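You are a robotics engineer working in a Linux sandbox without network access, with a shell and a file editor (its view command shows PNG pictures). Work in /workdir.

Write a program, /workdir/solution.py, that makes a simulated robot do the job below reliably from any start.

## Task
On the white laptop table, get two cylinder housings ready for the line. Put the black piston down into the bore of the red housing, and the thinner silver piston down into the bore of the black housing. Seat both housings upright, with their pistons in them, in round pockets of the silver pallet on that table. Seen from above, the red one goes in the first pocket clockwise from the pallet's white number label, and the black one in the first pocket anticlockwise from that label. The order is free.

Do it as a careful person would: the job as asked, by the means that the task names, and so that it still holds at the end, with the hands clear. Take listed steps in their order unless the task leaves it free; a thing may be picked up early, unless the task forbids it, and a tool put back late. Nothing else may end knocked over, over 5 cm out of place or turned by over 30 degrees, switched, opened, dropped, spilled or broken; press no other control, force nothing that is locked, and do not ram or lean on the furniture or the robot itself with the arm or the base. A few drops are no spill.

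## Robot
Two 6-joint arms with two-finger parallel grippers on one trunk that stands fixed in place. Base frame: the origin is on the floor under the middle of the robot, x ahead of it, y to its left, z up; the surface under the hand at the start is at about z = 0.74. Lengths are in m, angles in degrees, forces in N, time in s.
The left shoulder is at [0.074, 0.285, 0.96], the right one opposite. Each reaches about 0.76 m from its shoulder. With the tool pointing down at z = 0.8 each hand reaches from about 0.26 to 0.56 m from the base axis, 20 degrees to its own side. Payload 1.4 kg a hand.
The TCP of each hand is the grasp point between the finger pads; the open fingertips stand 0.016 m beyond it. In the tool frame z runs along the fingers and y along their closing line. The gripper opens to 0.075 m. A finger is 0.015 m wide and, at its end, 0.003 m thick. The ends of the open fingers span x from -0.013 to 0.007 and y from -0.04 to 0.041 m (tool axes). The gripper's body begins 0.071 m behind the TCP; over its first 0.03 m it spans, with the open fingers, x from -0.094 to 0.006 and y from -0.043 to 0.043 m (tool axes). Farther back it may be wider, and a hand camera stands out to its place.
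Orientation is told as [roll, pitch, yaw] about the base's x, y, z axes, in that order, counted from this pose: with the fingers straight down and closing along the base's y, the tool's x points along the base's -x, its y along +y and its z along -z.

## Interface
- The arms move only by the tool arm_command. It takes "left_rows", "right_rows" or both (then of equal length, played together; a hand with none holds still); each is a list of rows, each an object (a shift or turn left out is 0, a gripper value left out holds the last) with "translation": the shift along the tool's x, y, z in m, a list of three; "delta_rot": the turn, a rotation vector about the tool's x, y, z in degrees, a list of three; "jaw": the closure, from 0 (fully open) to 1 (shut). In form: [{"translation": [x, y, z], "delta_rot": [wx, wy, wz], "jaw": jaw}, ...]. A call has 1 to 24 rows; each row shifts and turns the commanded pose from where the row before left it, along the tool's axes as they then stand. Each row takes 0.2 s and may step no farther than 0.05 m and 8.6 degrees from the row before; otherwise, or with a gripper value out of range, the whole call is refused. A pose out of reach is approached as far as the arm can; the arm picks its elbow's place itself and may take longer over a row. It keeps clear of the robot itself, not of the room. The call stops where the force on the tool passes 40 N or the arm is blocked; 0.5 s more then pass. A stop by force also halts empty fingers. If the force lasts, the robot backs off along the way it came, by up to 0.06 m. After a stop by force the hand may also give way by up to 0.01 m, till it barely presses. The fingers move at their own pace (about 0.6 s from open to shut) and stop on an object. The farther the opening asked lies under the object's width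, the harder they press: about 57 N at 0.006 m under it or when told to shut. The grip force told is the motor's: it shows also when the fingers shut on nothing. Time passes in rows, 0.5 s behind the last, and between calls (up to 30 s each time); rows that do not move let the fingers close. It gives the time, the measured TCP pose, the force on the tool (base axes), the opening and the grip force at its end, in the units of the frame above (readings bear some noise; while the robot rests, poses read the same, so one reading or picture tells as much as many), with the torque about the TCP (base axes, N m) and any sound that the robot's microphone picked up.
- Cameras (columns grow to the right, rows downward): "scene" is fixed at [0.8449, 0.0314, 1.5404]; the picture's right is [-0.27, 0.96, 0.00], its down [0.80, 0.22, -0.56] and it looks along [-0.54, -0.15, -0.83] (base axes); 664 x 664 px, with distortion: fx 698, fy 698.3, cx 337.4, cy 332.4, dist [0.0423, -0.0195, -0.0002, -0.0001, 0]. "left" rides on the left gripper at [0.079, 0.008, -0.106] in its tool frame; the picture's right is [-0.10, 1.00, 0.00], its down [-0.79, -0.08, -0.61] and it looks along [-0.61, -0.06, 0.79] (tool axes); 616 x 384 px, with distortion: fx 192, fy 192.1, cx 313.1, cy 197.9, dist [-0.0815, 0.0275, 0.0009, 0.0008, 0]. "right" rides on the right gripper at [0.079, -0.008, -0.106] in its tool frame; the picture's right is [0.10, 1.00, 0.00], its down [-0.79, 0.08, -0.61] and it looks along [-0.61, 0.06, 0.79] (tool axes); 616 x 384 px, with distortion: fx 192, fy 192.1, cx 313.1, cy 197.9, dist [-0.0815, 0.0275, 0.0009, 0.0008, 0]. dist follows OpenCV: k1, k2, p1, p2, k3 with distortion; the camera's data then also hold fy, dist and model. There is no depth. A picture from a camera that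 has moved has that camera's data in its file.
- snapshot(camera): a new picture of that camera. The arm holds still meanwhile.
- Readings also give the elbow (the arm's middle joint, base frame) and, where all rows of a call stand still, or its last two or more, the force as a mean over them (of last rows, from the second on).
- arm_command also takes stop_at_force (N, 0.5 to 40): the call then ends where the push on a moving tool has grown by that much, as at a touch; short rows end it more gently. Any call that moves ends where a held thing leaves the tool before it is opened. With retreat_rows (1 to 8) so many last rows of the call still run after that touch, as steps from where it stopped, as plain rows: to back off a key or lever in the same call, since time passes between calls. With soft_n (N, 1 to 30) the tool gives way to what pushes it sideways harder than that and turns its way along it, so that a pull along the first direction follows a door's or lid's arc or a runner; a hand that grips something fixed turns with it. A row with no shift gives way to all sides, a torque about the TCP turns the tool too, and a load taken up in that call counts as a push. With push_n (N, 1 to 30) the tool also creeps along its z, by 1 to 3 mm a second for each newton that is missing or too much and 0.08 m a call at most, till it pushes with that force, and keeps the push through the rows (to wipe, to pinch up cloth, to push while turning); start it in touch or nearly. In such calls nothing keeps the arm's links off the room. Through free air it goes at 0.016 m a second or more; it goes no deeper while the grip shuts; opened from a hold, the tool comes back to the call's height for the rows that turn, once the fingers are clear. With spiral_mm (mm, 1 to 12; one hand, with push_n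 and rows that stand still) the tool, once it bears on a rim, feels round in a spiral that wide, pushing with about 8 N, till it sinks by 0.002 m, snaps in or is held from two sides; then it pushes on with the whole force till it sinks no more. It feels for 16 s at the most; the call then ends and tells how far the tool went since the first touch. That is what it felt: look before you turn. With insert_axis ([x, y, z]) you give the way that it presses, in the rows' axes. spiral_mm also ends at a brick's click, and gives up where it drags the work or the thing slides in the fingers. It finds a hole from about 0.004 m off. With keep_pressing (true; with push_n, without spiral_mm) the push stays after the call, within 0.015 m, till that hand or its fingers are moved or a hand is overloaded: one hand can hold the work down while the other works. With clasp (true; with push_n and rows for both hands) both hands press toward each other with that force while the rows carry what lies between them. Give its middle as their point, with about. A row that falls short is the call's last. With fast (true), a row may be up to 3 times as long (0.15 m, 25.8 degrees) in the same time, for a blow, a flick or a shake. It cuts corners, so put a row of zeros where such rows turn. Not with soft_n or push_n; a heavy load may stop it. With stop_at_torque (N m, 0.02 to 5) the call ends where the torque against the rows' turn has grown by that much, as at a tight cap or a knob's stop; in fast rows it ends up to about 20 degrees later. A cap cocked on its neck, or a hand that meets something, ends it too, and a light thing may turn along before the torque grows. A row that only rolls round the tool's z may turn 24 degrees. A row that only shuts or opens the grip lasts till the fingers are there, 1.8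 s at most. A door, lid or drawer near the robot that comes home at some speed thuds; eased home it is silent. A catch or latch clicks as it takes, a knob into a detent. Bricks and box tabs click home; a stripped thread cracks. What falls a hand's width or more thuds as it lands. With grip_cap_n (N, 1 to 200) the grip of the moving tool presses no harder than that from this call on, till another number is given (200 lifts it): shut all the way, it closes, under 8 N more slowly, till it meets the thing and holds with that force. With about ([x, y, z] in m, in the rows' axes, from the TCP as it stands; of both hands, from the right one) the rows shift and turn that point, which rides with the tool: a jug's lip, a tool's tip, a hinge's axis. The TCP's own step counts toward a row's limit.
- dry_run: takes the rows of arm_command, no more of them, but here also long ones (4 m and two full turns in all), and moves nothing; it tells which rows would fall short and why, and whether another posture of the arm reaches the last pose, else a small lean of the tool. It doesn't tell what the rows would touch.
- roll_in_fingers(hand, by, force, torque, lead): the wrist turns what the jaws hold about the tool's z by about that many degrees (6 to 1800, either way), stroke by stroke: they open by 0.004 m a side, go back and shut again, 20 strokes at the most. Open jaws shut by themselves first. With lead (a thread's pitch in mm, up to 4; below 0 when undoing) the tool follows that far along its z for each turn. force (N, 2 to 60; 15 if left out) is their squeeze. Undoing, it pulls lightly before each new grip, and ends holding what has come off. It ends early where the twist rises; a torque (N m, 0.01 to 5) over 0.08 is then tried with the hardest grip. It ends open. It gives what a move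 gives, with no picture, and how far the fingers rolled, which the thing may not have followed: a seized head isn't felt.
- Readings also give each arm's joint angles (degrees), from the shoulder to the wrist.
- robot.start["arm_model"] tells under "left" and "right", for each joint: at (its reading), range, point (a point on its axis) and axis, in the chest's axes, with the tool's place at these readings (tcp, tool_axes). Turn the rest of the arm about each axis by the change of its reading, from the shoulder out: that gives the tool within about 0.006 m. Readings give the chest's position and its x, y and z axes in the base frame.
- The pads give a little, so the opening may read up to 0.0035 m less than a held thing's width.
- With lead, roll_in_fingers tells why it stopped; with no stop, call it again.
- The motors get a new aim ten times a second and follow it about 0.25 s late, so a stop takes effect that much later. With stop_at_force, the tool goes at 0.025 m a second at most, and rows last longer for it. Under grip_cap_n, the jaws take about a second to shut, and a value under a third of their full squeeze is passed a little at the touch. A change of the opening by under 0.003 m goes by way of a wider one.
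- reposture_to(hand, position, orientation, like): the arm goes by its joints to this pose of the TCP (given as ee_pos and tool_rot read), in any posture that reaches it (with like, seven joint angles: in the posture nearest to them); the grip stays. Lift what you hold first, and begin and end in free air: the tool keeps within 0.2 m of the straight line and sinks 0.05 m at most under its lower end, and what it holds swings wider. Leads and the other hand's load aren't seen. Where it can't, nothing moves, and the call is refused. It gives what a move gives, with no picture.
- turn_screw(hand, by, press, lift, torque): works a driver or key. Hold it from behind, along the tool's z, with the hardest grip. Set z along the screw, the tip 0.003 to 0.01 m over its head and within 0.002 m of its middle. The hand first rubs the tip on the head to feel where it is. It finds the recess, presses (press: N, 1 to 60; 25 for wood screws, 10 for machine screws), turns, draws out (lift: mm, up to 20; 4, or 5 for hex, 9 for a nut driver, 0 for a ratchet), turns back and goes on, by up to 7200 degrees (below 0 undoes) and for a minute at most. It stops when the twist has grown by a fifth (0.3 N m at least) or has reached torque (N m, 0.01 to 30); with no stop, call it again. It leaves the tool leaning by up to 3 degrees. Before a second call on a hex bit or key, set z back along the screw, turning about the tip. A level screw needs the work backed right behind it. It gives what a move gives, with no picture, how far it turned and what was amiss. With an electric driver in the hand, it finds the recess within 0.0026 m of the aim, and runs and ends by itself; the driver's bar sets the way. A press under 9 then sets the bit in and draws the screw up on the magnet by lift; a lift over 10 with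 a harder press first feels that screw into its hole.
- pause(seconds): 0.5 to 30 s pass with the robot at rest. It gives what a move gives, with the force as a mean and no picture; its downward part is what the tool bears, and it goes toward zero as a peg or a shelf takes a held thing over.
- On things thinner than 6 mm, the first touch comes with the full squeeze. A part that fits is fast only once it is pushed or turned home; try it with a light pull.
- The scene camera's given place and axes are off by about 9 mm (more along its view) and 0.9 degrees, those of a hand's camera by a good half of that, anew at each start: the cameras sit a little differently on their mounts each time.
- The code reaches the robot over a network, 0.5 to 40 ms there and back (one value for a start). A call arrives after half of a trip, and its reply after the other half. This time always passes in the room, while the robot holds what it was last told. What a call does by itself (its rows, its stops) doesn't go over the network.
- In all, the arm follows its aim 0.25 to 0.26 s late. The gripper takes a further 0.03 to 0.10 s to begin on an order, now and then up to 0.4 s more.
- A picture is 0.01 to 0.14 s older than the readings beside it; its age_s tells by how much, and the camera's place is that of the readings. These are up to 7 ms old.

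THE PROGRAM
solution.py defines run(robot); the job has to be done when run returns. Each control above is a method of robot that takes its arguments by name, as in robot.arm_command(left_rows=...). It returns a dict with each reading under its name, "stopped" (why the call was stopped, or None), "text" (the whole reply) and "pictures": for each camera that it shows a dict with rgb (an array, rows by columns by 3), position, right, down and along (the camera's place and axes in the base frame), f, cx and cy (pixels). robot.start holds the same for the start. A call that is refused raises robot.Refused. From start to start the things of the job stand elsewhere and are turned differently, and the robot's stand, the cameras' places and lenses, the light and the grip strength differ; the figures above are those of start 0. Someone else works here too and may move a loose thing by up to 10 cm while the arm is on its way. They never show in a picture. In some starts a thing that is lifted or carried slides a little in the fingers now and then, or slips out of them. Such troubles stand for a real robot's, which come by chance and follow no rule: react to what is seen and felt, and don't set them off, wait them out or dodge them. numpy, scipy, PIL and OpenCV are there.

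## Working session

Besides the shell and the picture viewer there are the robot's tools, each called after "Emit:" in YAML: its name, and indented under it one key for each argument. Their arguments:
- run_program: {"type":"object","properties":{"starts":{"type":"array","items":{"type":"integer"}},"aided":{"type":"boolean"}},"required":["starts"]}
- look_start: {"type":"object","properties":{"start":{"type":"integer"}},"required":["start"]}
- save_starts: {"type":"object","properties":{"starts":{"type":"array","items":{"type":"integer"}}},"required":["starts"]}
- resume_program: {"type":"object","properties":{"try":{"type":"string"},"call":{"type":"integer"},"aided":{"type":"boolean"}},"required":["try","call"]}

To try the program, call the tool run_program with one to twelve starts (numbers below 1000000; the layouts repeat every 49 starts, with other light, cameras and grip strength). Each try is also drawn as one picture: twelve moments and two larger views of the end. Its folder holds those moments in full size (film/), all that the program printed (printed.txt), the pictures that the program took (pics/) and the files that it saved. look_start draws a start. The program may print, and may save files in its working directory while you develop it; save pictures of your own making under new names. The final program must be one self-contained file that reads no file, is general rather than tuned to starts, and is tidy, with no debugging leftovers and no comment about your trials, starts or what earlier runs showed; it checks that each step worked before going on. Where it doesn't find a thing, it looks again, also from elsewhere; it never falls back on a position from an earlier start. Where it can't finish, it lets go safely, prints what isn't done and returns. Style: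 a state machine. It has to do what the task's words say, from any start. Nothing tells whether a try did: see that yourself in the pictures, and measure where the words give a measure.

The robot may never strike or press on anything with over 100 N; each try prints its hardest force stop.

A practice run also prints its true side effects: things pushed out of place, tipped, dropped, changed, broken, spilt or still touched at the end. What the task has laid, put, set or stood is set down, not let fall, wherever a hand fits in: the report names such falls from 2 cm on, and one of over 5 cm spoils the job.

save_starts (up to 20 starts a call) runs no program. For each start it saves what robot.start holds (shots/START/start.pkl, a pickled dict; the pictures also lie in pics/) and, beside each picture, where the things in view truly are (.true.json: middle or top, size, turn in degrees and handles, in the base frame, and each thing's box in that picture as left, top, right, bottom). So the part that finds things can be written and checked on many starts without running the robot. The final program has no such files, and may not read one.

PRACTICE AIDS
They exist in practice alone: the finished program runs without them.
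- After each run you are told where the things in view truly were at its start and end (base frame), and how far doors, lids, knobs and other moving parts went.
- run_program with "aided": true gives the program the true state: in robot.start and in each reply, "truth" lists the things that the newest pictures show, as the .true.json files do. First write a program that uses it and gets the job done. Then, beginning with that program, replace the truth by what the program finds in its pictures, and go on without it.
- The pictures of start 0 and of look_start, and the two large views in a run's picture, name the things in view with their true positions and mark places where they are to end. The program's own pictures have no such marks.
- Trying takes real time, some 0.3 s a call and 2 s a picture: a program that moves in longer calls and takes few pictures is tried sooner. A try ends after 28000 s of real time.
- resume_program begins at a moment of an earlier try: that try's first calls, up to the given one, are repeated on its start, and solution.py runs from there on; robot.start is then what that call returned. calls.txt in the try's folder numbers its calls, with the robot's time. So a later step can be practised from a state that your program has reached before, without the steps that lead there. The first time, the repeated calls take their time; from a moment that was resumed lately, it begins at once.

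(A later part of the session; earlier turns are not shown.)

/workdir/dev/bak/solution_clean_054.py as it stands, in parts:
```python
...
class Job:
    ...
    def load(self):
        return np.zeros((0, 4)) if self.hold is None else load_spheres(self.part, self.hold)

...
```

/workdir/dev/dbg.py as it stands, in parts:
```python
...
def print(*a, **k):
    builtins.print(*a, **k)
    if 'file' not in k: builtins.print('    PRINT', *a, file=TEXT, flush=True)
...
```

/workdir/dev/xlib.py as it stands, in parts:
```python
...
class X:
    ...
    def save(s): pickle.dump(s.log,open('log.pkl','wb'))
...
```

Emit:
run_program:
  starts: [324,325,326,327,328,329,330,331,332,333,334,335]

```text
start 324: the program ran to its end; ended at 219 s after 154 calls; force stops 0; side effects: none; picture: runs/054_start324/film.png
truly, at the start (base frame, m): large piston middle [0.659, -0.168, 0.752], turned -75.0 degrees; housing red top [0.62, -0.207, 0.743], turned 36.0 degrees; small piston middle [0.592, -0.265, 0.752], turned 42.0 degrees; housing black top [0.525, -0.175, 0.743], turned -82.0 degrees; large-bore housing middle [0.62, -0.207, 0.752], turned 26.0 degrees; fourth pocket of pallet 04 top [0.481, 0.034, 0.777], turned 8.0 degrees; small-bore housing middle [0.525, -0.175, 0.752], turned 12.0 degrees; second pocket of pallet 04 top [0.466, 0.144, 0.777], turned 8.0 degrees; carrier pallet middle [0.44, 0.085, 0.76], turned 8.0 degrees; network plug tab middle [0.379, -0.215, 0.765], turned to -0.0 degrees (shut 0.0, open 18.0); network plug middle [0.379, -0.214, 0.754], turned -137.0 degrees; laptop middle [0.263, -0.378, 0.752], turned -137.0 degrees; network lead middle [0.549, -0.046, 0.745]; laptop lid middle [0.394, -0.518, 0.869], turned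 to 125.1 degrees (shut 0.0, open 135.0); large-bore housing middle [0.552, -0.339, 0.752], turned 135.0 degrees
truly, at the end (base frame, m): large piston middle [0.482, 0.036, 0.792], turned -50.0 degrees; housing red top [0.481, 0.036, 0.78], turned 64.0 degrees; small piston middle [0.468, 0.146, 0.792], turned 99.0 degrees; housing black top [0.468, 0.146, 0.78], turned -22.0 degrees; large-bore housing middle [0.481, 0.036, 0.789], turned 54.0 degrees; fourth pocket of pallet 04 top [0.482, 0.036, 0.777], turned 7.0 degrees; small-bore housing middle [0.468, 0.146, 0.789], turned 72.0 degrees; second pocket of pallet 04 top [0.468, 0.146, 0.777], turned 7.0 degrees; laptop lid middle [0.394, -0.518, 0.869], turned to 125.1 degrees (shut 0.0, open 135.0); laptop middle [0.263, -0.378, 0.752], turned -137.0 degrees; network plug tab middle [0.379, -0.215, 0.765], turned to -0.0 degrees (shut 0.0, open 18.0); network plug middle [0.379, -0.214, 0.754], turned -137.0 degrees
truly, parts that move: network plug tab turns from 0 (shut) to 18 (open) degrees: -0 at the start, -0 to -0 on the way, -0 at the end; laptop lid turns from 0 (shut) to 135 (open) degrees: 125.1 at the start, 125.1 to 125.1 on the way, 125.1 at the end; air pressure knob turns from 0 (shut) to 240 (open) degrees: 180 at the start, 180 to 180 on the way, 180 at the end
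Done: both housings are in their pockets, each with its piston.

start 325: the program ran to its end; ended at 252 s after 165 calls; force stops 0; side effects: none; picture: runs/054_start325/film.png
truly, at the start (base frame, m): large piston middle [0.772, -0.161, 0.752], turned -13.0 degrees; housing red top [0.632, -0.321, 0.743], turned -161.0 degrees; small piston middle [0.506, -0.322, 0.752], turned 142.0 degrees; housing black top [0.497, -0.149, 0.755], turned -28.0 degrees; large-bore housing middle [0.632, -0.321, 0.752], turned -171.0 degrees; fourth pocket of pallet 04 top [0.463, -0.03, 0.777], turned -43.0 degrees; small-bore housing middle [0.493, -0.148, 0.764], turned 68.0 degrees; second pocket of pallet 04 top [0.539, 0.051, 0.777], turned -43.0 degrees; network plug tab middle [0.379, -0.285, 0.765], turned to -0.0 degrees (shut 0.0, open 18.0); network plug middle [0.379, -0.285, 0.754], turned -137.0 degrees; carrier pallet middle [0.477, 0.034, 0.76], turned -43.0 degrees; laptop middle [0.263, -0.448, 0.752], turned -137.0 degrees; network lead middle [0.551, -0.12, 0.746]; laptop lid middle [0.394, -0.588, 0.869], turned to 125.2 degrees (shut 0.0, open 135.0); large-bore housing middle [0.552, -0.41, 0.752], turned 135.0 degrees
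truly, at the end (base frame, m): large piston middle [0.478, -0.023, 0.792], turned -43.0 degrees; housing red top [0.478, -0.024, 0.78], turned -126.0 degrees; small piston middle [0.551, 0.061, 0.792], turned -141.0 degrees; housing black top [0.551, 0.061, 0.78], turned -60.0 degrees; large-bore housing middle [0.478, -0.024, 0.789], turned -136.0 degrees; fourth pocket of pallet 04 top [0.479, -0.023, 0.777], turned -41.0 degrees; small-bore housing middle [0.551, 0.061, 0.789], turned 34.0 degrees; second pocket of pallet 04 top [0.551, 0.061, 0.777], turned -41.0 degrees; laptop lid middle [0.394, -0.589, 0.868], turned to 125.3 degrees (shut 0.0, open 135.0); laptop middle [0.263, -0.448, 0.752], turned -137.0 degrees; network plug tab middle [0.379, -0.285, 0.765], turned to -0.0 degrees (shut 0.0, open 18.0); network plug middle [0.379, -0.285, 0.754], turned -137.0 degrees
truly, parts that move: network plug tab turns from 0 (shut) to 18 (open) degrees: -0 at the start, -0 to -0 on the way, -0 at the end; laptop lid turns from 0 (shut) to 135 (open) degrees: 125.2 at the start, 125.2 to 125.3 on the way, 125.3 at the end; air pressure knob turns from 0 (shut) to 240 (open) degrees: 180 at the start, 180 to 180 on the way, 180 at the end
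Done: both housings are in their pockets, each with its piston.

start 326: the program ran to its end; ended at 195 s after 143 calls; force stops 0; side effects: none; picture: runs/054_start326/film.png
truly, at the start (base frame, m): large piston middle [0.59, -0.287, 0.752], turned 138.0 degrees; housing red top [0.637, -0.334, 0.743], turned 41.0 degrees; small piston middle [0.56, -0.315, 0.752], turned 117.0 degrees; housing black top [0.517, -0.204, 0.743], turned -115.0 degrees; large-bore housing middle [0.637, -0.334, 0.752], turned 31.0 degrees; fourth pocket of pallet 04 top [0.305, -0.136, 0.777], turned -50.0 degrees; small-bore housing middle [0.517, -0.204, 0.752], turned -21.0 degrees; second pocket of pallet 04 top [0.39, -0.064, 0.777], turned -50.0 degrees; carrier pallet middle [0.326, -0.074, 0.76], turned -50.0 degrees; laptop lid middle [0.429, -0.553, 0.869], turned to 125.1 degrees (shut 0.0, open 135.0); laptop middle [0.298, -0.413, 0.752], turned -137.0 degrees; network plug tab middle [0.414, -0.25, 0.765], turned to -0.0 degrees (shut 0.0, open 18.0); network plug middle [0.415, -0.25, 0.754], turned -137.0 degrees; network lead middle [0.585, -0.081, 0.745]; large-bore housing middle [0.587, -0.375, 0.752], turned 135.0 degrees
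truly, at the end (base frame, m): large piston middle [0.304, -0.136, 0.792], turned -172.0 degrees; housing red top [0.305, -0.137, 0.78], turned 109.0 degrees; small piston middle [0.391, -0.065, 0.792], turned 153.0 degrees; housing black top [0.39, -0.065, 0.78], turned -88.0 degrees; large-bore housing middle [0.305, -0.137, 0.789], turned 99.0 degrees; fourth pocket of pallet 04 top [0.306, -0.136, 0.777], turned -49.0 degrees; small-bore housing middle [0.39, -0.065, 0.789], turned 6.0 degrees; second pocket of pallet 04 top [0.39, -0.064, 0.777], turned -49.0 degrees; laptop lid middle [0.429, -0.553, 0.869], turned to 125.1 degrees (shut 0.0, open 135.0); laptop middle [0.298, -0.413, 0.752], turned -137.0 degrees; network plug tab middle [0.414, -0.25, 0.765], turned to -0.0 degrees (shut 0.0, open 18.0); network plug middle [0.415, -0.25, 0.754], turned -137.0 degrees
truly, parts that move: laptop lid turns from 0 (shut) to 135 (open) degrees: 125.1 at the start, 125.1 to 125.1 on the way, 125.1 at the end; network plug tab turns from 0 (shut) to 18 (open) degrees: -0 at the start, -0 to -0 on the way, -0 at the end
Done: both housings are in their pockets, each with its piston.

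start 327: the program ran to its end; ended at 244 s after 182 calls; force stops 0; side effects: none; picture: runs/054_start327/film.png
truly, at the start (base frame, m): large piston middle [0.653, -0.081, 0.752], turned -10.0 degrees; housing red top [0.548, -0.145, 0.743], turned 95.0 degrees; small piston middle [0.542, -0.251, 0.752], turned 101.0 degrees; housing black top [0.421, -0.148, 0.743], turned -50.0 degrees; large-bore housing middle [0.548, -0.145, 0.752], turned 85.0 degrees; fourth pocket of pallet 04 top [0.301, 0.03, 0.776], turned -45.0 degrees; small-bore housing middle [0.421, -0.148, 0.752], turned 44.0 degrees; second pocket of pallet 04 top [0.379, 0.109, 0.776], turned -45.0 degrees; carrier pallet middle [0.317, 0.093, 0.757], turned -45.0 degrees; network plug tab middle [0.308, -0.215, 0.765], turned to -0.0 degrees (shut 0.0, open 18.0); network plug middle [0.309, -0.214, 0.754], turned -137.0 degrees; laptop lid middle [0.323, -0.518, 0.869], turned to 125.1 degrees (shut 0.0, open 135.0); laptop middle [0.192, -0.378, 0.752], turned -137.0 degrees; large-bore housing middle [0.481, -0.339, 0.752], turned 135.0 degrees; network lead middle [0.479, -0.046, 0.745]; air pressure knob middle [0.751, 0.126, 0.943], turned to 180.0 degrees (shut 0.0, open 240.0)
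truly, at the end (base frame, m): large piston middle [0.299, 0.032, 0.791], turned 37.0 degrees; housing red top [0.3, 0.03, 0.779], turned 131.0 degrees; small piston middle [0.378, 0.111, 0.791], turned 140.0 degrees; housing black top [0.379, 0.11, 0.779], turned -33.0 degrees; large-bore housing middle [0.299, 0.031, 0.788], turned 121.0 degrees; fourth pocket of pallet 04 top [0.301, 0.03, 0.776], turned -45.0 degrees; small-bore housing middle [0.378, 0.11, 0.788], turned 61.0 degrees; second pocket of pallet 04 top [0.379, 0.109, 0.776], turned -45.0 degrees; laptop lid middle [0.323, -0.518, 0.869], turned to 125.1 degrees (shut 0.0, open 135.0); laptop middle [0.192, -0.378, 0.752], turned -137.0 degrees; network plug tab middle [0.308, -0.215, 0.765], turned to -0.0 degrees (shut 0.0, open 18.0); network plug middle [0.309, -0.214, 0.754], turned -137.0 degrees; large-bore housing middle [0.481, -0.339, 0.752], turned 135.0 degrees
truly, parts that move: network plug tab turns from 0 (shut) to 18 (open) degrees: -0 at the start, -0 to -0 on the way, -0 at the end; laptop lid turns from 0 (shut) to 135 (open) degrees: 125.1 at the start, 125.1 to 125.1 on the way, 125.1 at the end; air pressure knob turns from 0 (shut) to 240 (open) degrees: 180 at the start, 180 to 180 on the way, 180 at the end
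Done: both housings are in their pockets, each with its piston.

start 328: the program ran to its end; ended at 204 s after 142 calls; force stops 0; side effects: none; picture: runs/054_start328/film.png
truly, at the start (base frame, m): large piston middle [0.529, -0.356, 0.752], turned -107.0 degrees; housing red top [0.602, -0.32, 0.743], turned -17.0 degrees; small piston middle [0.506, -0.296, 0.752], turned -155.0 degrees; housing black top [0.415, -0.243, 0.743], turned 51.0 degrees; large-bore housing middle [0.602, -0.32, 0.752], turned -27.0 degrees; fourth pocket of pallet 04 top [0.41, 0.073, 0.777], turned 126.0 degrees; small-bore housing middle [0.415, -0.243, 0.753], turned 145.0 degrees; second pocket of pallet 04 top [0.32, 0.008, 0.777], turned 126.0 degrees; carrier pallet middle [0.385, 0.013, 0.76], turned 126.0 degrees; network plug tab middle [0.344, -0.321, 0.765], turned to -0.0 degrees (shut 0.0, open 18.0); network plug middle [0.344, -0.32, 0.754], turned -137.0 degrees; laptop middle [0.228, -0.484, 0.752], turned -137.0 degrees; laptop lid middle [0.358, -0.624, 0.869], turned to 125.1 degrees (shut 0.0, open 135.0); network lead middle [0.514, -0.152, 0.746]; large-bore housing middle [0.516, -0.445, 0.752], turned 135.0 degrees
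truly, at the end (base frame, m): large piston middle [0.409, 0.073, 0.792], turned -58.0 degrees; housing red top [0.409, 0.073, 0.78], turned 32.0 degrees; small piston middle [0.32, 0.009, 0.792], turned -107.0 degrees; housing black top [0.32, 0.009, 0.78], turned 59.0 degrees; large-bore housing middle [0.409, 0.073, 0.789], turned 22.0 degrees; fourth pocket of pallet 04 top [0.41, 0.073, 0.777], turned 126.0 degrees; small-bore housing middle [0.32, 0.009, 0.789], turned 153.0 degrees; second pocket of pallet 04 top [0.32, 0.008, 0.777], turned 126.0 degrees; laptop lid middle [0.358, -0.624, 0.868], turned to 125.2 degrees (shut 0.0, open 135.0); network plug tab middle [0.344, -0.321, 0.765], turned to -0.0 degrees (shut 0.0, open 18.0); laptop middle [0.228, -0.484, 0.752], turned -137.0 degrees; network plug middle [0.344, -0.32, 0.754], turned -137.0 degrees; large-bore housing middle [0.516, -0.445, 0.752], turned 135.0 degrees
truly, parts that move: network plug tab turns from 0 (shut) to 18 (open) degrees: -0 at the start, -0 to -0 on the way, -0 at the end; laptop lid turns from 0 (shut) to 135 (open) degrees: 125.1 at the start, 125.1 to 125.2 on the way, 125.2 at the end; air pressure knob turns from 0 (shut) to 240 (open) degrees: 180 at the start, 180 to 180 on the way, 180 at the end
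Done: both housings are in their pockets, each with its piston.

start 329: the program ran to its end; ended at 195 s after 142 calls; force stops 0; side effects: none; picture: runs/054_start329/film.png
truly, at the start (base frame, m): large piston middle [0.612, -0.346, 0.752], turned -111.0 degrees; housing red top [0.557, -0.273, 0.743], turned -88.0 degrees; small piston middle [0.52, -0.32, 0.752], turned 149.0 degrees; housing black top [0.468, -0.226, 0.743], turned -126.0 degrees; large-bore housing middle [0.557, -0.273, 0.752], turned -98.0 degrees; fourth pocket of pallet 04 top [0.393, 0.02, 0.777], turned 174.0 degrees; small-bore housing middle [0.468, -0.226, 0.752], turned -32.0 degrees; second pocket of pallet 04 top [0.382, -0.091, 0.777], turned 174.0 degrees; laptop lid middle [0.394, -0.588, 0.869], turned to 125.1 degrees (shut 0.0, open 135.0); network plug tab middle [0.379, -0.285, 0.765], turned to -0.0 degrees (shut 0.0, open 18.0); laptop middle [0.263, -0.448, 0.752], turned -137.0 degrees; network plug middle [0.379, -0.285, 0.754], turned -137.0 degrees; carrier pallet middle [0.421, -0.04, 0.76], turned 174.0 degrees; large-bore housing middle [0.552, -0.41, 0.752], turned 135.0 degrees; charging plug middle [0.27, -0.632, 0.752], turned -137.0 degrees; charging lead middle [0.405, -0.689, 0.745]
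truly, at the end (base frame, m): large piston middle [0.394, 0.021, 0.792], turned -68.0 degrees; housing red top [0.394, 0.021, 0.78], turned -49.0 degrees; small piston middle [0.381, -0.091, 0.792], turned 175.0 degrees; housing black top [0.381, -0.091, 0.78], turned -82.0 degrees; large-bore housing middle [0.394, 0.021, 0.789], turned -59.0 degrees; fourth pocket of pallet 04 top [0.394, 0.02, 0.777], turned 174.0 degrees; small-bore housing middle [0.381, -0.091, 0.789], turned 12.0 degrees; second pocket of pallet 04 top [0.382, -0.091, 0.777], turned 174.0 degrees; laptop lid middle [0.394, -0.588, 0.869], turned to 125.1 degrees (shut 0.0, open 135.0); laptop middle [0.263, -0.448, 0.752], turned -137.0 degrees; network plug tab middle [0.379, -0.285, 0.765], turned to -0.0 degrees (shut 0.0, open 18.0); network plug middle [0.379, -0.285, 0.754], turned -137.0 degrees; charging plug middle [0.27, -0.632, 0.752], turned -137.0 degrees
truly, parts that move: laptop lid turns from 0 (shut) to 135 (open) degrees: 125.1 at the start, 125.1 to 125.1 on the way, 125.1 at the end; network plug tab turns from 0 (shut) to 18 (open) degrees: -0 at the start, -0 to -0 on the way, -0 at the end; air pressure knob turns from 0 (shut) to 240 (open) degrees: 180 at the start, 180 to 180 on the way, 180 at the end
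Done: both housings are in their pockets, each with its piston.

start 330: the program ran to its end; ended at 203 s after 148 calls; force stops 0; side effects: none; picture: runs/054_start330/film.png
truly, at the start (base frame, m): large piston middle [0.655, -0.207, 0.752], turned 73.0 degrees; housing red top [0.624, -0.284, 0.743], turned -128.0 degrees; small piston middle [0.555, -0.308, 0.752], turned 168.0 degrees; housing black top [0.418, -0.237, 0.744], turned 133.0 degrees; large-bore housing middle [0.624, -0.284, 0.752], turned -138.0 degrees; fourth pocket of pallet 04 top [0.339, -0.176, 0.777], turned -43.0 degrees; small-bore housing middle [0.418, -0.236, 0.754], turned -133.0 degrees; second pocket of pallet 04 top [0.415, -0.095, 0.777], turned -43.0 degrees; carrier pallet middle [0.352, -0.112, 0.76], turned -43.0 degrees; network plug tab middle [0.379, -0.285, 0.765], turned to -0.0 degrees (shut 0.0, open 18.0); network plug middle [0.379, -0.285, 0.754], turned -137.0 degrees; laptop middle [0.263, -0.448, 0.752], turned -137.0 degrees; laptop lid middle [0.394, -0.588, 0.869], turned to 125.1 degrees (shut 0.0, open 135.0); network lead middle [0.55, -0.117, 0.745]; large-bore housing middle [0.552, -0.41, 0.752], turned 135.0 degrees
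truly, at the end (base frame, m): large piston middle [0.339, -0.176, 0.792], turned 88.0 degrees; housing red top [0.338, -0.176, 0.78], turned -97.0 degrees; small piston middle [0.414, -0.095, 0.792], turned -157.0 degrees; housing black top [0.414, -0.095, 0.78], turned 87.0 degrees; large-bore housing middle [0.338, -0.176, 0.789], turned -107.0 degrees; fourth pocket of pallet 04 top [0.339, -0.176, 0.777], turned -43.0 degrees; small-bore housing middle [0.414, -0.095, 0.789], turned -179.0 degrees; second pocket of pallet 04 top [0.415, -0.095, 0.777], turned -43.0 degrees; laptop lid middle [0.394, -0.589, 0.869], turned to 125.2 degrees (shut 0.0, open 135.0); laptop middle [0.263, -0.448, 0.752], turned -137.0 degrees; network plug tab middle [0.38, -0.286, 0.765], turned to -0.0 degrees (shut 0.0, open 18.0); network plug middle [0.38, -0.285, 0.754], turned -137.0 degrees
truly, parts that move: network plug tab turns from 0 (shut) to 18 (open) degrees: -0 at the start, -0 to -0 on the way, -0 at the end; laptop lid turns from 0 (shut) to 135 (open) degrees: 125.1 at the start, 125.1 to 125.2 on the way, 125.2 at the end; air pressure knob turns from 0 (shut) to 240 (open) degrees: 180 at the start, 180 to 180 on the way, 180 at the end
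Done: both housings are in their pockets, each with its piston.

start 331: the program ran to its end; ended at 227 s after 146 calls; force stops 0; side effects: none; picture: runs/054_start331/film.png
truly, at the start (base frame, m): large piston middle [0.598, -0.219, 0.752], turned -113.0 degrees; housing red top [0.502, -0.321, 0.743], turned -73.0 degrees; small piston middle [0.413, -0.338, 0.752], turned 108.0 degrees; housing black top [0.336, -0.22, 0.743], turned 26.0 degrees; large-bore housing middle [0.502, -0.321, 0.752], turned -83.0 degrees; fourth pocket of pallet 04 top [0.246, 0.074, 0.777], turned -134.0 degrees; small-bore housing middle [0.336, -0.22, 0.752], turned 120.0 degrees; second pocket of pallet 04 top [0.327, -0.003, 0.777], turned -134.0 degrees; carrier pallet middle [0.31, 0.06, 0.76], turned -134.0 degrees; network plug tab middle [0.273, -0.25, 0.765], turned to -0.0 degrees (shut 0.0, open 18.0); network plug middle [0.273, -0.25, 0.754], turned -137.0 degrees; laptop lid middle [0.288, -0.553, 0.869], turned to 125.1 degrees (shut 0.0, open 135.0); large-bore housing middle [0.445, -0.375, 0.752], turned 135.0 degrees; laptop middle [0.157, -0.413, 0.752], turned -137.0 degrees; network lead middle [0.443, -0.081, 0.745]; paper sheet middle [0.686, -0.335, 0.74]
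truly, at the end (base frame, m): large piston middle [0.247, 0.075, 0.792], turned -3.0 degrees; housing red top [0.247, 0.075, 0.78], turned -90.0 degrees; small piston middle [0.326, -0.002, 0.792], turned 168.0 degrees; housing black top [0.326, -0.003, 0.78], turned 104.0 degrees; large-bore housing middle [0.247, 0.075, 0.789], turned -100.0 degrees; fourth pocket of pallet 04 top [0.247, 0.075, 0.777], turned -134.0 degrees; small-bore housing middle [0.326, -0.003, 0.789], turned -162.0 degrees; second pocket of pallet 04 top [0.327, -0.002, 0.777], turned -134.0 degrees; laptop lid middle [0.288, -0.553, 0.869], turned to 125.1 degrees (shut 0.0, open 135.0); laptop middle [0.157, -0.413, 0.752], turned -137.0 degrees; network plug tab middle [0.273, -0.25, 0.765], turned to -0.0 degrees (shut 0.0, open 18.0); network plug middle [0.273, -0.25, 0.754], turned -137.0 degrees; large-bore housing middle [0.445, -0.375, 0.752], turned 135.0 degrees
truly, parts that move: network plug tab turns from 0 (shut) to 18 (open) degrees: -0 at the start, -0 to -0 on the way, -0 at the end; laptop lid turns from 0 (shut) to 135 (open) degrees: 125.1 at the start, 125.1 to 125.1 on the way, 125.1 at the end; air pressure knob turns from 0 (shut) to 240 (open) degrees: 180 at the start, 180 to 180 on the way, 180 at the end
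Done: both housings are in their pockets, each with its piston.

start 332: the program ran to its end; ended at 769 s after 406 calls; force stops 0; side effects: none; picture: runs/054_start332/film.png
truly, at the start (base frame, m): large piston middle [0.534, 0.423, 0.752], turned -3.0 degrees; housing red top [0.639, 0.286, 0.743], turned -147.0 degrees; small piston middle [0.79, 0.244, 0.752], turned -160.0 degrees; housing black top [0.5, 0.332, 0.743], turned 42.0 degrees; large-bore housing middle [0.639, 0.286, 0.752], turned -157.0 degrees; fourth pocket of pallet 04 top [0.383, 0.045, 0.777], turned -140.0 degrees; small-bore housing middle [0.5, 0.332, 0.752], turned 136.0 degrees; second pocket of pallet 04 top [0.455, -0.039, 0.777], turned -140.0 degrees; air pressure knob middle [0.263, 0.574, 0.943], turned to 180.0 degrees (shut 0.0, open 240.0); carrier pallet middle [0.445, 0.025, 0.76], turned -140.0 degrees; teaching pin middle [0.3, 0.581, 0.805], turned -135.0 degrees; large piston middle [0.381, 0.67, 0.818], turned -135.0 degrees; small piston middle [0.401, 0.65, 0.818], turned -135.0 degrees; small piston middle [0.418, 0.668, 0.818], turned -135.0 degrees; large piston middle [0.416, 0.705, 0.818], turned -135.0 degrees; small piston middle [0.436, 0.685, 0.818], turned -135.0 degrees
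truly, at the end (base frame, m): large piston middle [0.382, 0.047, 0.792], turned -66.0 degrees; housing red top [0.382, 0.046, 0.78], turned -172.0 degrees; small piston middle [0.821, 0.241, 0.752], turned -154.0 degrees; housing black top [0.455, -0.04, 0.78], turned -61.0 degrees; large-bore housing middle [0.382, 0.046, 0.789], turned 178.0 degrees; fourth pocket of pallet 04 top [0.383, 0.045, 0.777], turned -140.0 degrees; small-bore housing middle [0.455, -0.04, 0.789], turned 33.0 degrees; second pocket of pallet 04 top [0.455, -0.039, 0.777], turned -140.0 degrees; teaching pin middle [0.3, 0.581, 0.805], turned -135.0 degrees; network lead middle [0.434, 0.302, 0.745]
truly, parts that move: air pressure knob turns from 0 (shut) to 240 (open) degrees: 180 at the start, 180 to 180 on the way, 180 at the end; network plug tab turns from 0 (shut) to 18 (open) degrees: -0 at the start, -0 to -0 on the way, -0 at the end; laptop lid turns from 0 (shut) to 135 (open) degrees: 125.1 at the start, 51.3 to 125.1 on the way, 125 at the end
approach: something holds the arm back
approach: something holds the arm back
approach: something holds the arm back
approach: something holds the arm back
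approach: something holds the arm back
approach: something holds the arm back
Not done: the silver piston is not in its place.

start 333: the program ran to its end; ended at 224 s after 170 calls; force stops 0; side effects: none; picture: runs/054_start333/film.png
truly, at the start (base frame, m): large piston middle [0.672, -0.223, 0.752], turned -2.0 degrees; housing red top [0.534, -0.227, 0.743], turned -63.0 degrees; small piston middle [0.511, -0.327, 0.752], turned -142.0 degrees; housing black top [0.369, -0.217, 0.743], turned 74.0 degrees; large-bore housing middle [0.534, -0.227, 0.752], turned -73.0 degrees; fourth pocket of pallet 04 top [0.385, 0.018, 0.777], turned 134.0 degrees; small-bore housing middle [0.369, -0.217, 0.752], turned 168.0 degrees; second pocket of pallet 04 top [0.304, -0.059, 0.777], turned 134.0 degrees; carrier pallet middle [0.368, -0.045, 0.76], turned 134.0 degrees; network plug tab middle [0.308, -0.285, 0.765], turned to -0.0 degrees (shut 0.0, open 18.0); network plug middle [0.309, -0.285, 0.754], turned -137.0 degrees; laptop middle [0.192, -0.448, 0.752], turned -137.0 degrees; laptop lid middle [0.323, -0.588, 0.869], turned to 125.1 degrees (shut 0.0, open 135.0); network lead middle [0.479, -0.116, 0.746]; large-bore housing middle [0.481, -0.41, 0.752], turned 135.0 degrees
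truly, at the end (base frame, m): large piston middle [0.384, 0.017, 0.792], turned -9.0 degrees; housing red top [0.384, 0.017, 0.78], turned -27.0 degrees; small piston middle [0.304, -0.059, 0.792], turned -86.0 degrees; housing black top [0.304, -0.059, 0.78], turned 94.0 degrees; large-bore housing middle [0.384, 0.017, 0.789], turned -37.0 degrees; fourth pocket of pallet 04 top [0.385, 0.018, 0.777], turned 134.0 degrees; small-bore housing middle [0.304, -0.059, 0.789], turned -172.0 degrees; second pocket of pallet 04 top [0.305, -0.059, 0.777], turned 134.0 degrees; laptop lid middle [0.323, -0.588, 0.868], turned to 125.2 degrees (shut 0.0, open 135.0); laptop middle [0.192, -0.448, 0.752], turned -137.0 degrees; network plug tab middle [0.308, -0.285, 0.765], turned to -0.0 degrees (shut 0.0, open 18.0); network plug middle [0.309, -0.285, 0.754], turned -137.0 degrees; large-bore housing middle [0.481, -0.41, 0.752], turned 135.0 degrees
truly, parts that move: network plug tab turns from 0 (shut) to 18 (open) degrees: -0 at the start, -0 to -0 on the way, -0 at the end; laptop lid turns from 0 (shut) to 135 (open) degrees: 125.1 at the start, 125.1 to 125.2 on the way, 125.2 at the end; air pressure knob turns from 0 (shut) to 240 (open) degrees: 180 at the start, 180 to 180 on the way, 180 at the end
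Done: both housings are in their pockets, each with its piston.

start 334: the program ran to its end; ended at 232 s after 164 calls; force stops 0; side effects: none; picture: runs/054_start334/film.png
truly, at the start (base frame, m): large piston middle [0.617, -0.307, 0.752], turned -141.0 degrees; housing red top [0.638, -0.143, 0.743], turned 14.0 degrees; small piston middle [0.585, -0.261, 0.752], turned 42.0 degrees; housing black top [0.568, -0.329, 0.743], turned 22.0 degrees; large-bore housing middle [0.638, -0.143, 0.752], turned 4.0 degrees; fourth pocket of pallet 04 top [0.364, 0.111, 0.777], turned -161.0 degrees; small-bore housing middle [0.568, -0.329, 0.752], turned 116.0 degrees; second pocket of pallet 04 top [0.4, 0.006, 0.777], turned -161.0 degrees; carrier pallet middle [0.414, 0.069, 0.76], turned -161.0 degrees; network plug tab middle [0.344, -0.25, 0.765], turned to -0.0 degrees (shut 0.0, open 18.0); network plug middle [0.344, -0.25, 0.754], turned -137.0 degrees; laptop middle [0.228, -0.413, 0.752], turned -137.0 degrees; laptop lid middle [0.358, -0.553, 0.869], turned to 125.1 degrees (shut 0.0, open 135.0); network lead middle [0.514, -0.081, 0.745]; large-bore housing middle [0.516, -0.375, 0.752], turned 135.0 degrees
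truly, at the end (base frame, m): large piston middle [0.366, 0.115, 0.792], turned -103.0 degrees; housing red top [0.366, 0.114, 0.78], turned 42.0 degrees; small piston middle [0.399, 0.008, 0.792], turned 79.0 degrees; housing black top [0.399, 0.008, 0.78], turned 67.0 degrees; large-bore housing middle [0.366, 0.114, 0.789], turned 32.0 degrees; fourth pocket of pallet 04 top [0.365, 0.113, 0.777], turned -162.0 degrees; small-bore housing middle [0.399, 0.008, 0.789], turned 161.0 degrees; second pocket of pallet 04 top [0.399, 0.008, 0.777], turned -162.0 degrees; laptop lid middle [0.358, -0.553, 0.869], turned to 125.1 degrees (shut 0.0, open 135.0); laptop middle [0.228, -0.413, 0.752], turned -137.0 degrees; network plug tab middle [0.344, -0.25, 0.765], turned to -0.0 degrees (shut 0.0, open 18.0); network plug middle [0.344, -0.25, 0.754], turned -137.0 degrees
truly, parts that move: network plug tab turns from 0 (shut) to 18 (open) degrees: -0 at the start, -0 to -0 on the way, -0 at the end; laptop lid turns from 0 (shut) to 135 (open) degrees: 125.1 at the start, 125.1 to 125.1 on the way, 125.1 at the end; air pressure knob turns from 0 (shut) to 240 (open) degrees: 180 at the start, 180 to 180 on the way, 180 at the end
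the red housing is not seated
Done: both housings are in their pockets, each with its piston.

start 335: the program ran to its end; ended at 200 s after 138 calls; force stops 0; side effects: none; picture: runs/054_start335/film.png
truly, at the start (base frame, m): large piston middle [0.7, -0.181, 0.752], turned 85.0 degrees; housing red top [0.61, -0.229, 0.743], turned 82.0 degrees; small piston middle [0.536, -0.201, 0.752], turned -98.0 degrees; housing black top [0.49, -0.17, 0.743], turned 119.0 degrees; large-bore housing middle [0.61, -0.229, 0.752], turned 72.0 degrees; fourth pocket of pallet 04 top [0.345, 0.035, 0.777], turned 162.0 degrees; small-bore housing middle [0.49, -0.17, 0.752], turned -147.0 degrees; second pocket of pallet 04 top [0.311, -0.071, 0.777], turned 162.0 degrees; laptop lid middle [0.394, -0.518, 0.869], turned to 125.1 degrees (shut 0.0, open 135.0); carrier pallet middle [0.36, -0.029, 0.76], turned 162.0 degrees; network plug tab middle [0.379, -0.215, 0.765], turned to -0.0 degrees (shut 0.0, open 18.0); laptop middle [0.263, -0.378, 0.752], turned -137.0 degrees; network plug middle [0.379, -0.214, 0.754], turned -137.0 degrees; large-bore housing middle [0.552, -0.339, 0.752], turned 135.0 degrees; network lead middle [0.549, -0.046, 0.745]
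truly, at the end (base frame, m): large piston middle [0.344, 0.034, 0.792], turned 119.0 degrees; housing red top [0.345, 0.034, 0.78], turned 127.0 degrees; small piston middle [0.31, -0.071, 0.792], turned -64.0 degrees; housing black top [0.31, -0.071, 0.78], turned 142.0 degrees; large-bore housing middle [0.345, 0.034, 0.789], turned 117.0 degrees; fourth pocket of pallet 04 top [0.345, 0.035, 0.777], turned 162.0 degrees; small-bore housing middle [0.31, -0.071, 0.789], turned -124.0 degrees; second pocket of pallet 04 top [0.311, -0.071, 0.777], turned 162.0 degrees; laptop lid middle [0.394, -0.518, 0.869], turned to 125.1 degrees (shut 0.0, open 135.0); laptop middle [0.263, -0.378, 0.752], turned -137.0 degrees; network plug tab middle [0.379, -0.215, 0.765], turned to -0.0 degrees (shut 0.0, open 18.0)
truly, parts that move: laptop lid turns from 0 (shut) to 135 (open) degrees: 125.1 at the start, 125.1 to 125.1 on the way, 125.1 at the end; network plug tab turns from 0 (shut) to 18 (open) degrees: -0 at the start, -0 to -0 on the way, -0 at the end
Done: both housings are in their pockets, each with its piston.
```

```bash
cd /workdir/dev && cat > s1.py <<'E'
import pickle,glob,numpy as np
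rows=[]
for f in sorted(glob.glob('/workdir/runs/05[0-3]_start*/log.pkl')):
    L=pickle.load(open(f,'rb'));prev=None
    for e in L:
        if e['k']=='travel':
            if prev is not None and e['in_air']:
                rows.append((f.split('/')[3],e['state'],e['q'],prev['q'],e['res'],prev['droop'],e['short']))
            prev=e
pickle.dump(rows,open('/tmp/rows.pkl','wb'))
np.set_printoptions(precision=1,suppress=True,linewidth=200)
D=180/np.pi
for run in ('053_start136','053_start87','053_start38'):
    print(run)
    for r in rows:
        if r[0]==run and r[1]=='approach' and r[2][2]*D<75 and abs(r[2][0]*D)<12: print('q',r[2]*D,'move',(r[2]+r[4]-r[3])*D,'res',r[4]*D,'droop',r[5][1:4]*D,f'{r[6]:.0f}')
E
python s1.py
```

```text
053_start136
q [-2.2 51.8 65.5 28.3 -0.2  0.6] move [41.8  4.5 -5.  -4.8  0.3 -0.1] res [ 0.3  0.6  0.   0.1 -0.2 -0.2] droop [-0.1 -0.4  0.1] 7
q [-1.7 55.5 60.8 30.4 -0.3  0.7] move [ 0.5  4.  -5.1  2.6 -0.2  0.1] res [-0.1  0.3 -0.5  0.5 -0.1 -0. ] droop [ 0.3 -0.4  0.2] 1
q [-1.7 58.4 63.1 25.8 -0.3  0.6] move [-0.1  2.7  2.4 -4.9 -0.1 -0. ] res [ 0.  -0.2  0.1 -0.2 -0.1  0. ] droop [ 0.4 -0.7  0.5] 2
q [-1.8 61.4 64.1 22.2 -0.3  0.6] move [-0.1  2.4  1.7 -4.4 -0.2 -0.1] res [-0.1 -0.5  0.7 -0.9 -0.2 -0. ] droop [ 0.3 -0.6  0.4] 3
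q [-2.  61.2 64.5 21.1 -0.4  0.2] move [-0.2 -0.4  0.4 -0.7 -0.2 -0.1] res [ 0.  -0.2 -0.   0.4 -0.1  0.2] droop [-0.  -0.2 -0.2] 2
q [-2.5 72.1 51.8 -6.  16.4 33.3] move [ -0.7  21.1 -28.4   7.5   1.7  -0.3] res [-0.1  0.5 -0.5  0.7 -0.2 -0.1] droop [-0.5  0.6 -0.5] 5
q [-2.9 82.  33.9  0.2 15.6 33.3] move [ -0.4  10.7 -16.6   6.8  -0.5  -0.2] res [ 0.   0.7  1.3  0.6  0.3 -0.2] droop [-0.2  0.4 -0.1] 22
q [-2.9 85.1 30.7  3.  15.7 33.3] move [-0.1  2.6 -2.7  2.7  0.1 -0.3] res [-0.1 -0.5  0.5 -0.1  0.1 -0.2] droop [0.2 1.1 0.3] 3
q [-2.9 85.5 30.9  3.3 15.6 33.3] move [-0.1 -0.5  0.5 -0.1  0.1 -0.2] res [-0.1 -0.8  0.4 -0.4  0.2 -0.2] droop [-0.1  1.4  0.2] 9
q [-2.9 84.8 32.   2.9 15.5 33.3] move [-0.1 -0.8  0.4 -0.4  0.2 -0.2] res [-0.1 -0.2 -0.8 -0.   0.2 -0.2] droop [-0.1  1.4  0.2] 9
q [  2.9  65.6  60.5 -11.1   7.3 -31.9] move [  3.6  13.6  -5.  -25.8  -6.  -47.3] res [-0.   0.1  0.4 -0.5 -0.4 -0.2] droop [-0.1  0.3 -0.3] 3
q [ -1.5  74.7  47.6  -5.2   1.1 -35.3] move [ -4.6   8.7 -12.3   5.8  -6.2  -3.3] res [-0.2 -0.3  0.6 -0.1 -0.1  0.1] droop [-0.1  0.6 -0.5] 2
q [ -2.9  82.5  36.4  -2.5   0.1 -35.7] move [ -1.5   7.9 -11.    3.2  -0.9  -0.5] res [-0.1  0.1  0.3  0.5  0.1 -0. ] droop [-0.3  1.  -0.6] 6
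q [ -3.   84.2  33.4  -0.1   0.  -35.8] move [-0.1  2.  -3.8  2.6  0.1 -0. ] res [-0.   0.4 -0.8  0.2  0.2  0. ] droop [-0.2  1.1 -0.3] 2
053_start87
q [-2.7 54.1 63.1 29.1 -0.9 -0.9] move [40.5  6.9 -6.1 -4.5  0.  -0.2] res [ 0.5 -0.1 -0.2  0.1  0.1 -0.2] droop [ 0.1  0.3 -0.1] 5
q [-1.6 55.5 61.6 29.7 -0.5 -0.7] move [ 1.   1.4 -2.   1.   0.3  0.2] res [-0.1 -0.  -0.5  0.4 -0.1  0.1] droop [0.1 0.2 0. ] 3
q [-1.8 58.2 63.9 25.  -0.7 -0.9] move [-0.1  2.5  2.3 -4.9 -0.1  0.1] res [ 0.2 -0.2 -0.1 -0.2  0.1  0.2] droop [ 0.1 -0.1  0.3] 4
q [-1.9 60.9 64.9 21.2 -0.7 -0.9] move [-0.1  2.5  1.6 -4.5 -0.  -0. ] res [-0.  -0.3  0.6 -0.7 -0.1 -0. ] droop [-0.1 -0.2  0.2] 0
q [ -1.9  72.9  49.8  -5.4  -1.4 -38.3] move [ -4.   18.3 -28.8   9.9  -2.4  -3. ] res [-0.1  0.6 -0.2  0.4  0.1 -0.3] droop [-0.6  0.3 -0. ] 7
q [ -2.7  82.1  36.4  -2.2  -1.9 -39.1] move [ -0.9   9.2 -12.7   4.4  -0.7  -0.7] res [-0.2  0.1  0.6  1.1 -0.2  0.2] droop [-0.2  0.1  0.2] 11
q [ -2.7  83.2  35.1   0.2  -2.  -39. ] move [-0.2  1.9 -3.2  3.1 -0.2  0.2] res [-0.1  0.7 -1.9  0.7 -0.1 -0. ] droop [-0.2  0.5  0.9] 4
q [ -2.8  84.6  32.5   2.2  -2.  -39. ] move [-0.1  0.7 -1.9  0.7 -0.1 -0. ] res [-0.  -0.6  0.7 -1.3 -0.1  0.1] droop [ 0.3 -0.6  1.3] 6
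q [ -2.7  84.9  32.4   1.6  -2.  -39. ] move [-0.  -0.6  0.7 -1.3 -0.1  0.1] res [-0.1 -0.9  0.8 -0.7 -0.1  0. ] droop [-0.  -0.2  0.5] 8
053_start38
q [-1.9 53.6 62.  30.2 -0.7 -0.1] move [41.9  5.9 -6.8 -4.8  0.5  0.6] res [ 0.3  0.6  0.2 -0.3 -0.1 -0.4] droop [-0.4  0.   0.1] 7
q [-1.8 55.5 60.4 31.1 -1.1 -0.6] move [ 0.2  2.3 -2.   0.8 -0.2 -0.4] res [ 0.   0.4 -0.4  0.   0.2  0.1] droop [-0.1  0.1 -0. ] 2
q [-1.8 58.2 63.3 25.7 -0.9 -0.6] move [ 0.   2.8  2.5 -5.3  0.2  0.1] res [ 0.   0.1 -0.4  0.   0.   0.1] droop [ 0.2 -0.1 -0. ] 2
q [-2.  61.2 64.3 21.6 -1.1 -0.7] move [-0.1  2.8  1.2 -4.2 -0.   0. ] res [ 0.1 -0.2  0.2 -0.1  0.2  0.2] droop [ 0.2 -0.4  0. ] 1
q [-3.8 72.2 50.4 -4.3 10.4 29.3] move [ -0.2  23.9 -34.7  12.    0.6   1.4] res [-0.1  0.8 -1.   1.4  0.3  0.2] droop [-0.6  0.5 -0.7] 7
q [ -2.1  71.9  53.1  -7.4  -1.  -37.9] move [ -4.2  17.6 -28.5  10.9  -3.9  -2.4] res [-0.1  0.   0.1  0.3 -0.1 -0.3] droop [ 0.1 -0.1 -0.2] 3
q [ -2.7  80.8  40.   -2.6  -1.7 -38.7] move [ -0.7   9.  -13.6   5.1  -0.6  -0.6] res [-0.   0.2 -0.5  0.3  0.   0.2] droop [ 0.1 -0.   0. ] 1
q [ -2.7  82.7  35.9  -0.5  -1.6 -38.6] move [-0.   1.8 -4.   2.1  0.   0.2] res [-0.1 -0.1  0.1 -0.1 -0.   0.2] droop [ 0.2 -0.3  0.2] 1
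```

```bash
cd /workdir/dev && cat > s2.py <<'E'
import pickle,glob,numpy as np
rows=[]
for f in sorted(glob.glob('/workdir/runs/04[1-6]_start*/log.pkl')+glob.glob('/workdir/runs/05[0-3]_start*/log.pkl')):
    L=pickle.load(open(f,'rb'));prev=None;n=0
    for e in L:
        if e['k']=='cmd': n=e['rows']
        if e['k']=='travel':
            if prev is not None and e['in_air'] and e['state']==prev['state'] and e['state'] in('approach','align'):
                rows.append(np.r_[e['q'],prev['q'],e['res'],prev['droop'],e['short'],n])
            prev=e
np.save('/tmp/rows.npy',rows)
E
python s2.py; cat > s3.py <<'E'
import numpy as np
np.set_printoptions(precision=2,suppress=True,linewidth=200)
R=np.load('/tmp/rows.npy');D=180/np.pi
q,p,res,dr=(R[:,6*i:6*i+6]*D for i in range(4));short,n=R[:,24],R[:,25]
mv=q+res-p;ST=np.array([0.22,0.7,0.6,0.4,0.3,0.25])
lag=(res+dr+ST*np.tanh(mv/.15))   # aim - final
print(len(R))
for j,nm in ((1,'shoulder'),(2,'elbow'),(3,'pitch')):
  print(nm)
  for lo,hi in ((28,45),(45,65),(65,150)):
    s=''
    for a,b in ((-9,-3),(-3,-2),(-2,-1),(-1,-.3),(.3,1),(1,2),(2,3),(3,9)):
        m=(q[:,2]>lo)&(q[:,2]<=hi)&(mv[:,j]/n>a)&(mv[:,j]/n<=b)&(n<8)
        s+=f' [{a},{b}] '+(f'{np.median(lag[m,j]):+.2f}±{lag[m,j].std():.2f}({m.sum()})' if m.sum()>2 else '-')
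    print('  elbow',lo,hi,s)
sp=np.abs(mv[:,1:4]).max(1)/n
for a,b in ((0,.5),(.5,1),(1,1.5),(1.5,2),(2,3),(3,4),(4,9)):
    m=(sp>a)&(sp<=b);print(a,b,m.sum(),np.percentile(short[m],[50,90,99]))
E
python s3.py
```

```text
1549
shoulder
  elbow 28 45  [-9,-3] - [-3,-2] - [-2,-1] - [-1,-0.3] -0.95±0.50(12) [0.3,1] +0.72±0.52(13) [1,2] +1.59±0.62(10) [2,3] +1.32±0.68(32) [3,9] +1.18±1.08(17)
  elbow 45 65  [-9,-3] -1.23±0.59(4) [-3,-2] - [-2,-1] -0.90±0.31(4) [-1,-0.3] -1.05±0.29(41) [0.3,1] +0.84±0.27(185) [1,2] +0.98±0.31(75) [2,3] +1.05±0.27(27) [3,9] +0.91±0.47(3)
  elbow 65 150  [-9,-3] -1.12±0.12(3) [-3,-2] - [-2,-1] -0.98±0.35(17) [-1,-0.3] -0.98±0.25(50) [0.3,1] +0.74±0.24(402) [1,2] +0.67±0.23(228) [2,3] +0.47±0.29(5) [3,9] -
elbow
  elbow 28 45  [-9,-3] -1.18±1.44(54) [-3,-2] -1.22±1.16(7) [-2,-1] -1.06±1.03(7) [-1,-0.3] -0.41±0.87(8) [0.3,1] +0.78±0.31(8) [1,2] +0.04±0.58(5) [2,3] - [3,9] -
  elbow 45 65  [-9,-3] -0.78±0.67(27) [-3,-2] -1.08±0.60(24) [-2,-1] -0.67±0.62(48) [-1,-0.3] -0.56±0.57(63) [0.3,1] +0.11±0.55(129) [1,2] +0.18±0.61(21) [2,3] +0.14±0.26(5) [3,9] +0.24±0.65(6)
  elbow 65 150  [-9,-3] -0.75±0.21(4) [-3,-2] -0.61±0.33(7) [-2,-1] -0.75±0.34(32) [-1,-0.3] -0.59±0.38(84) [0.3,1] +0.21±0.38(363) [1,2] +0.41±0.40(48) [2,3] +0.56±0.61(10) [3,9] +0.67±0.21(7)
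pitch
  elbow 28 45  [-9,-3] - [-3,-2] - [-2,-1] - [-1,-0.3] +0.09±0.59(10) [0.3,1] +0.79±0.76(15) [1,2] +1.11±0.81(39) [2,3] +1.51±1.43(16) [3,9] +0.20±1.44(7)
  elbow 45 65  [-9,-3] - [-3,-2] -0.35±0.63(7) [-2,-1] -0.35±0.42(118) [-1,-0.3] -0.21±0.35(86) [0.3,1] +0.33±0.46(83) [1,2] +0.65±0.49(35) [2,3] +0.74±0.30(4) [3,9] +0.75±0.26(3)
  elbow 65 150  [-9,-3] -0.47±0.17(6) [-3,-2] -0.52±0.42(15) [-2,-1] -0.34±0.35(455) [-1,-0.3] -0.25±0.34(158) [0.3,1] +0.35±0.30(65) [1,2] +0.51±0.25(24) [2,3] +0.25±0.17(4) [3,9] +0.59±0.34(3)
0 0.5 273 [2.14 5.47 8.03]
0.5 1 327 [2.34 5.17 9.24]
1 1.5 547 [1.95 4.27 8.2 ]
1.5 2 208 [ 2.14  5.22 11.33]
2 3 88 [2.73 7.5  9.65]
3 4 56 [ 1.94  8.81 20.03]
4 9 49 [ 3.37 14.52 22.99]
```

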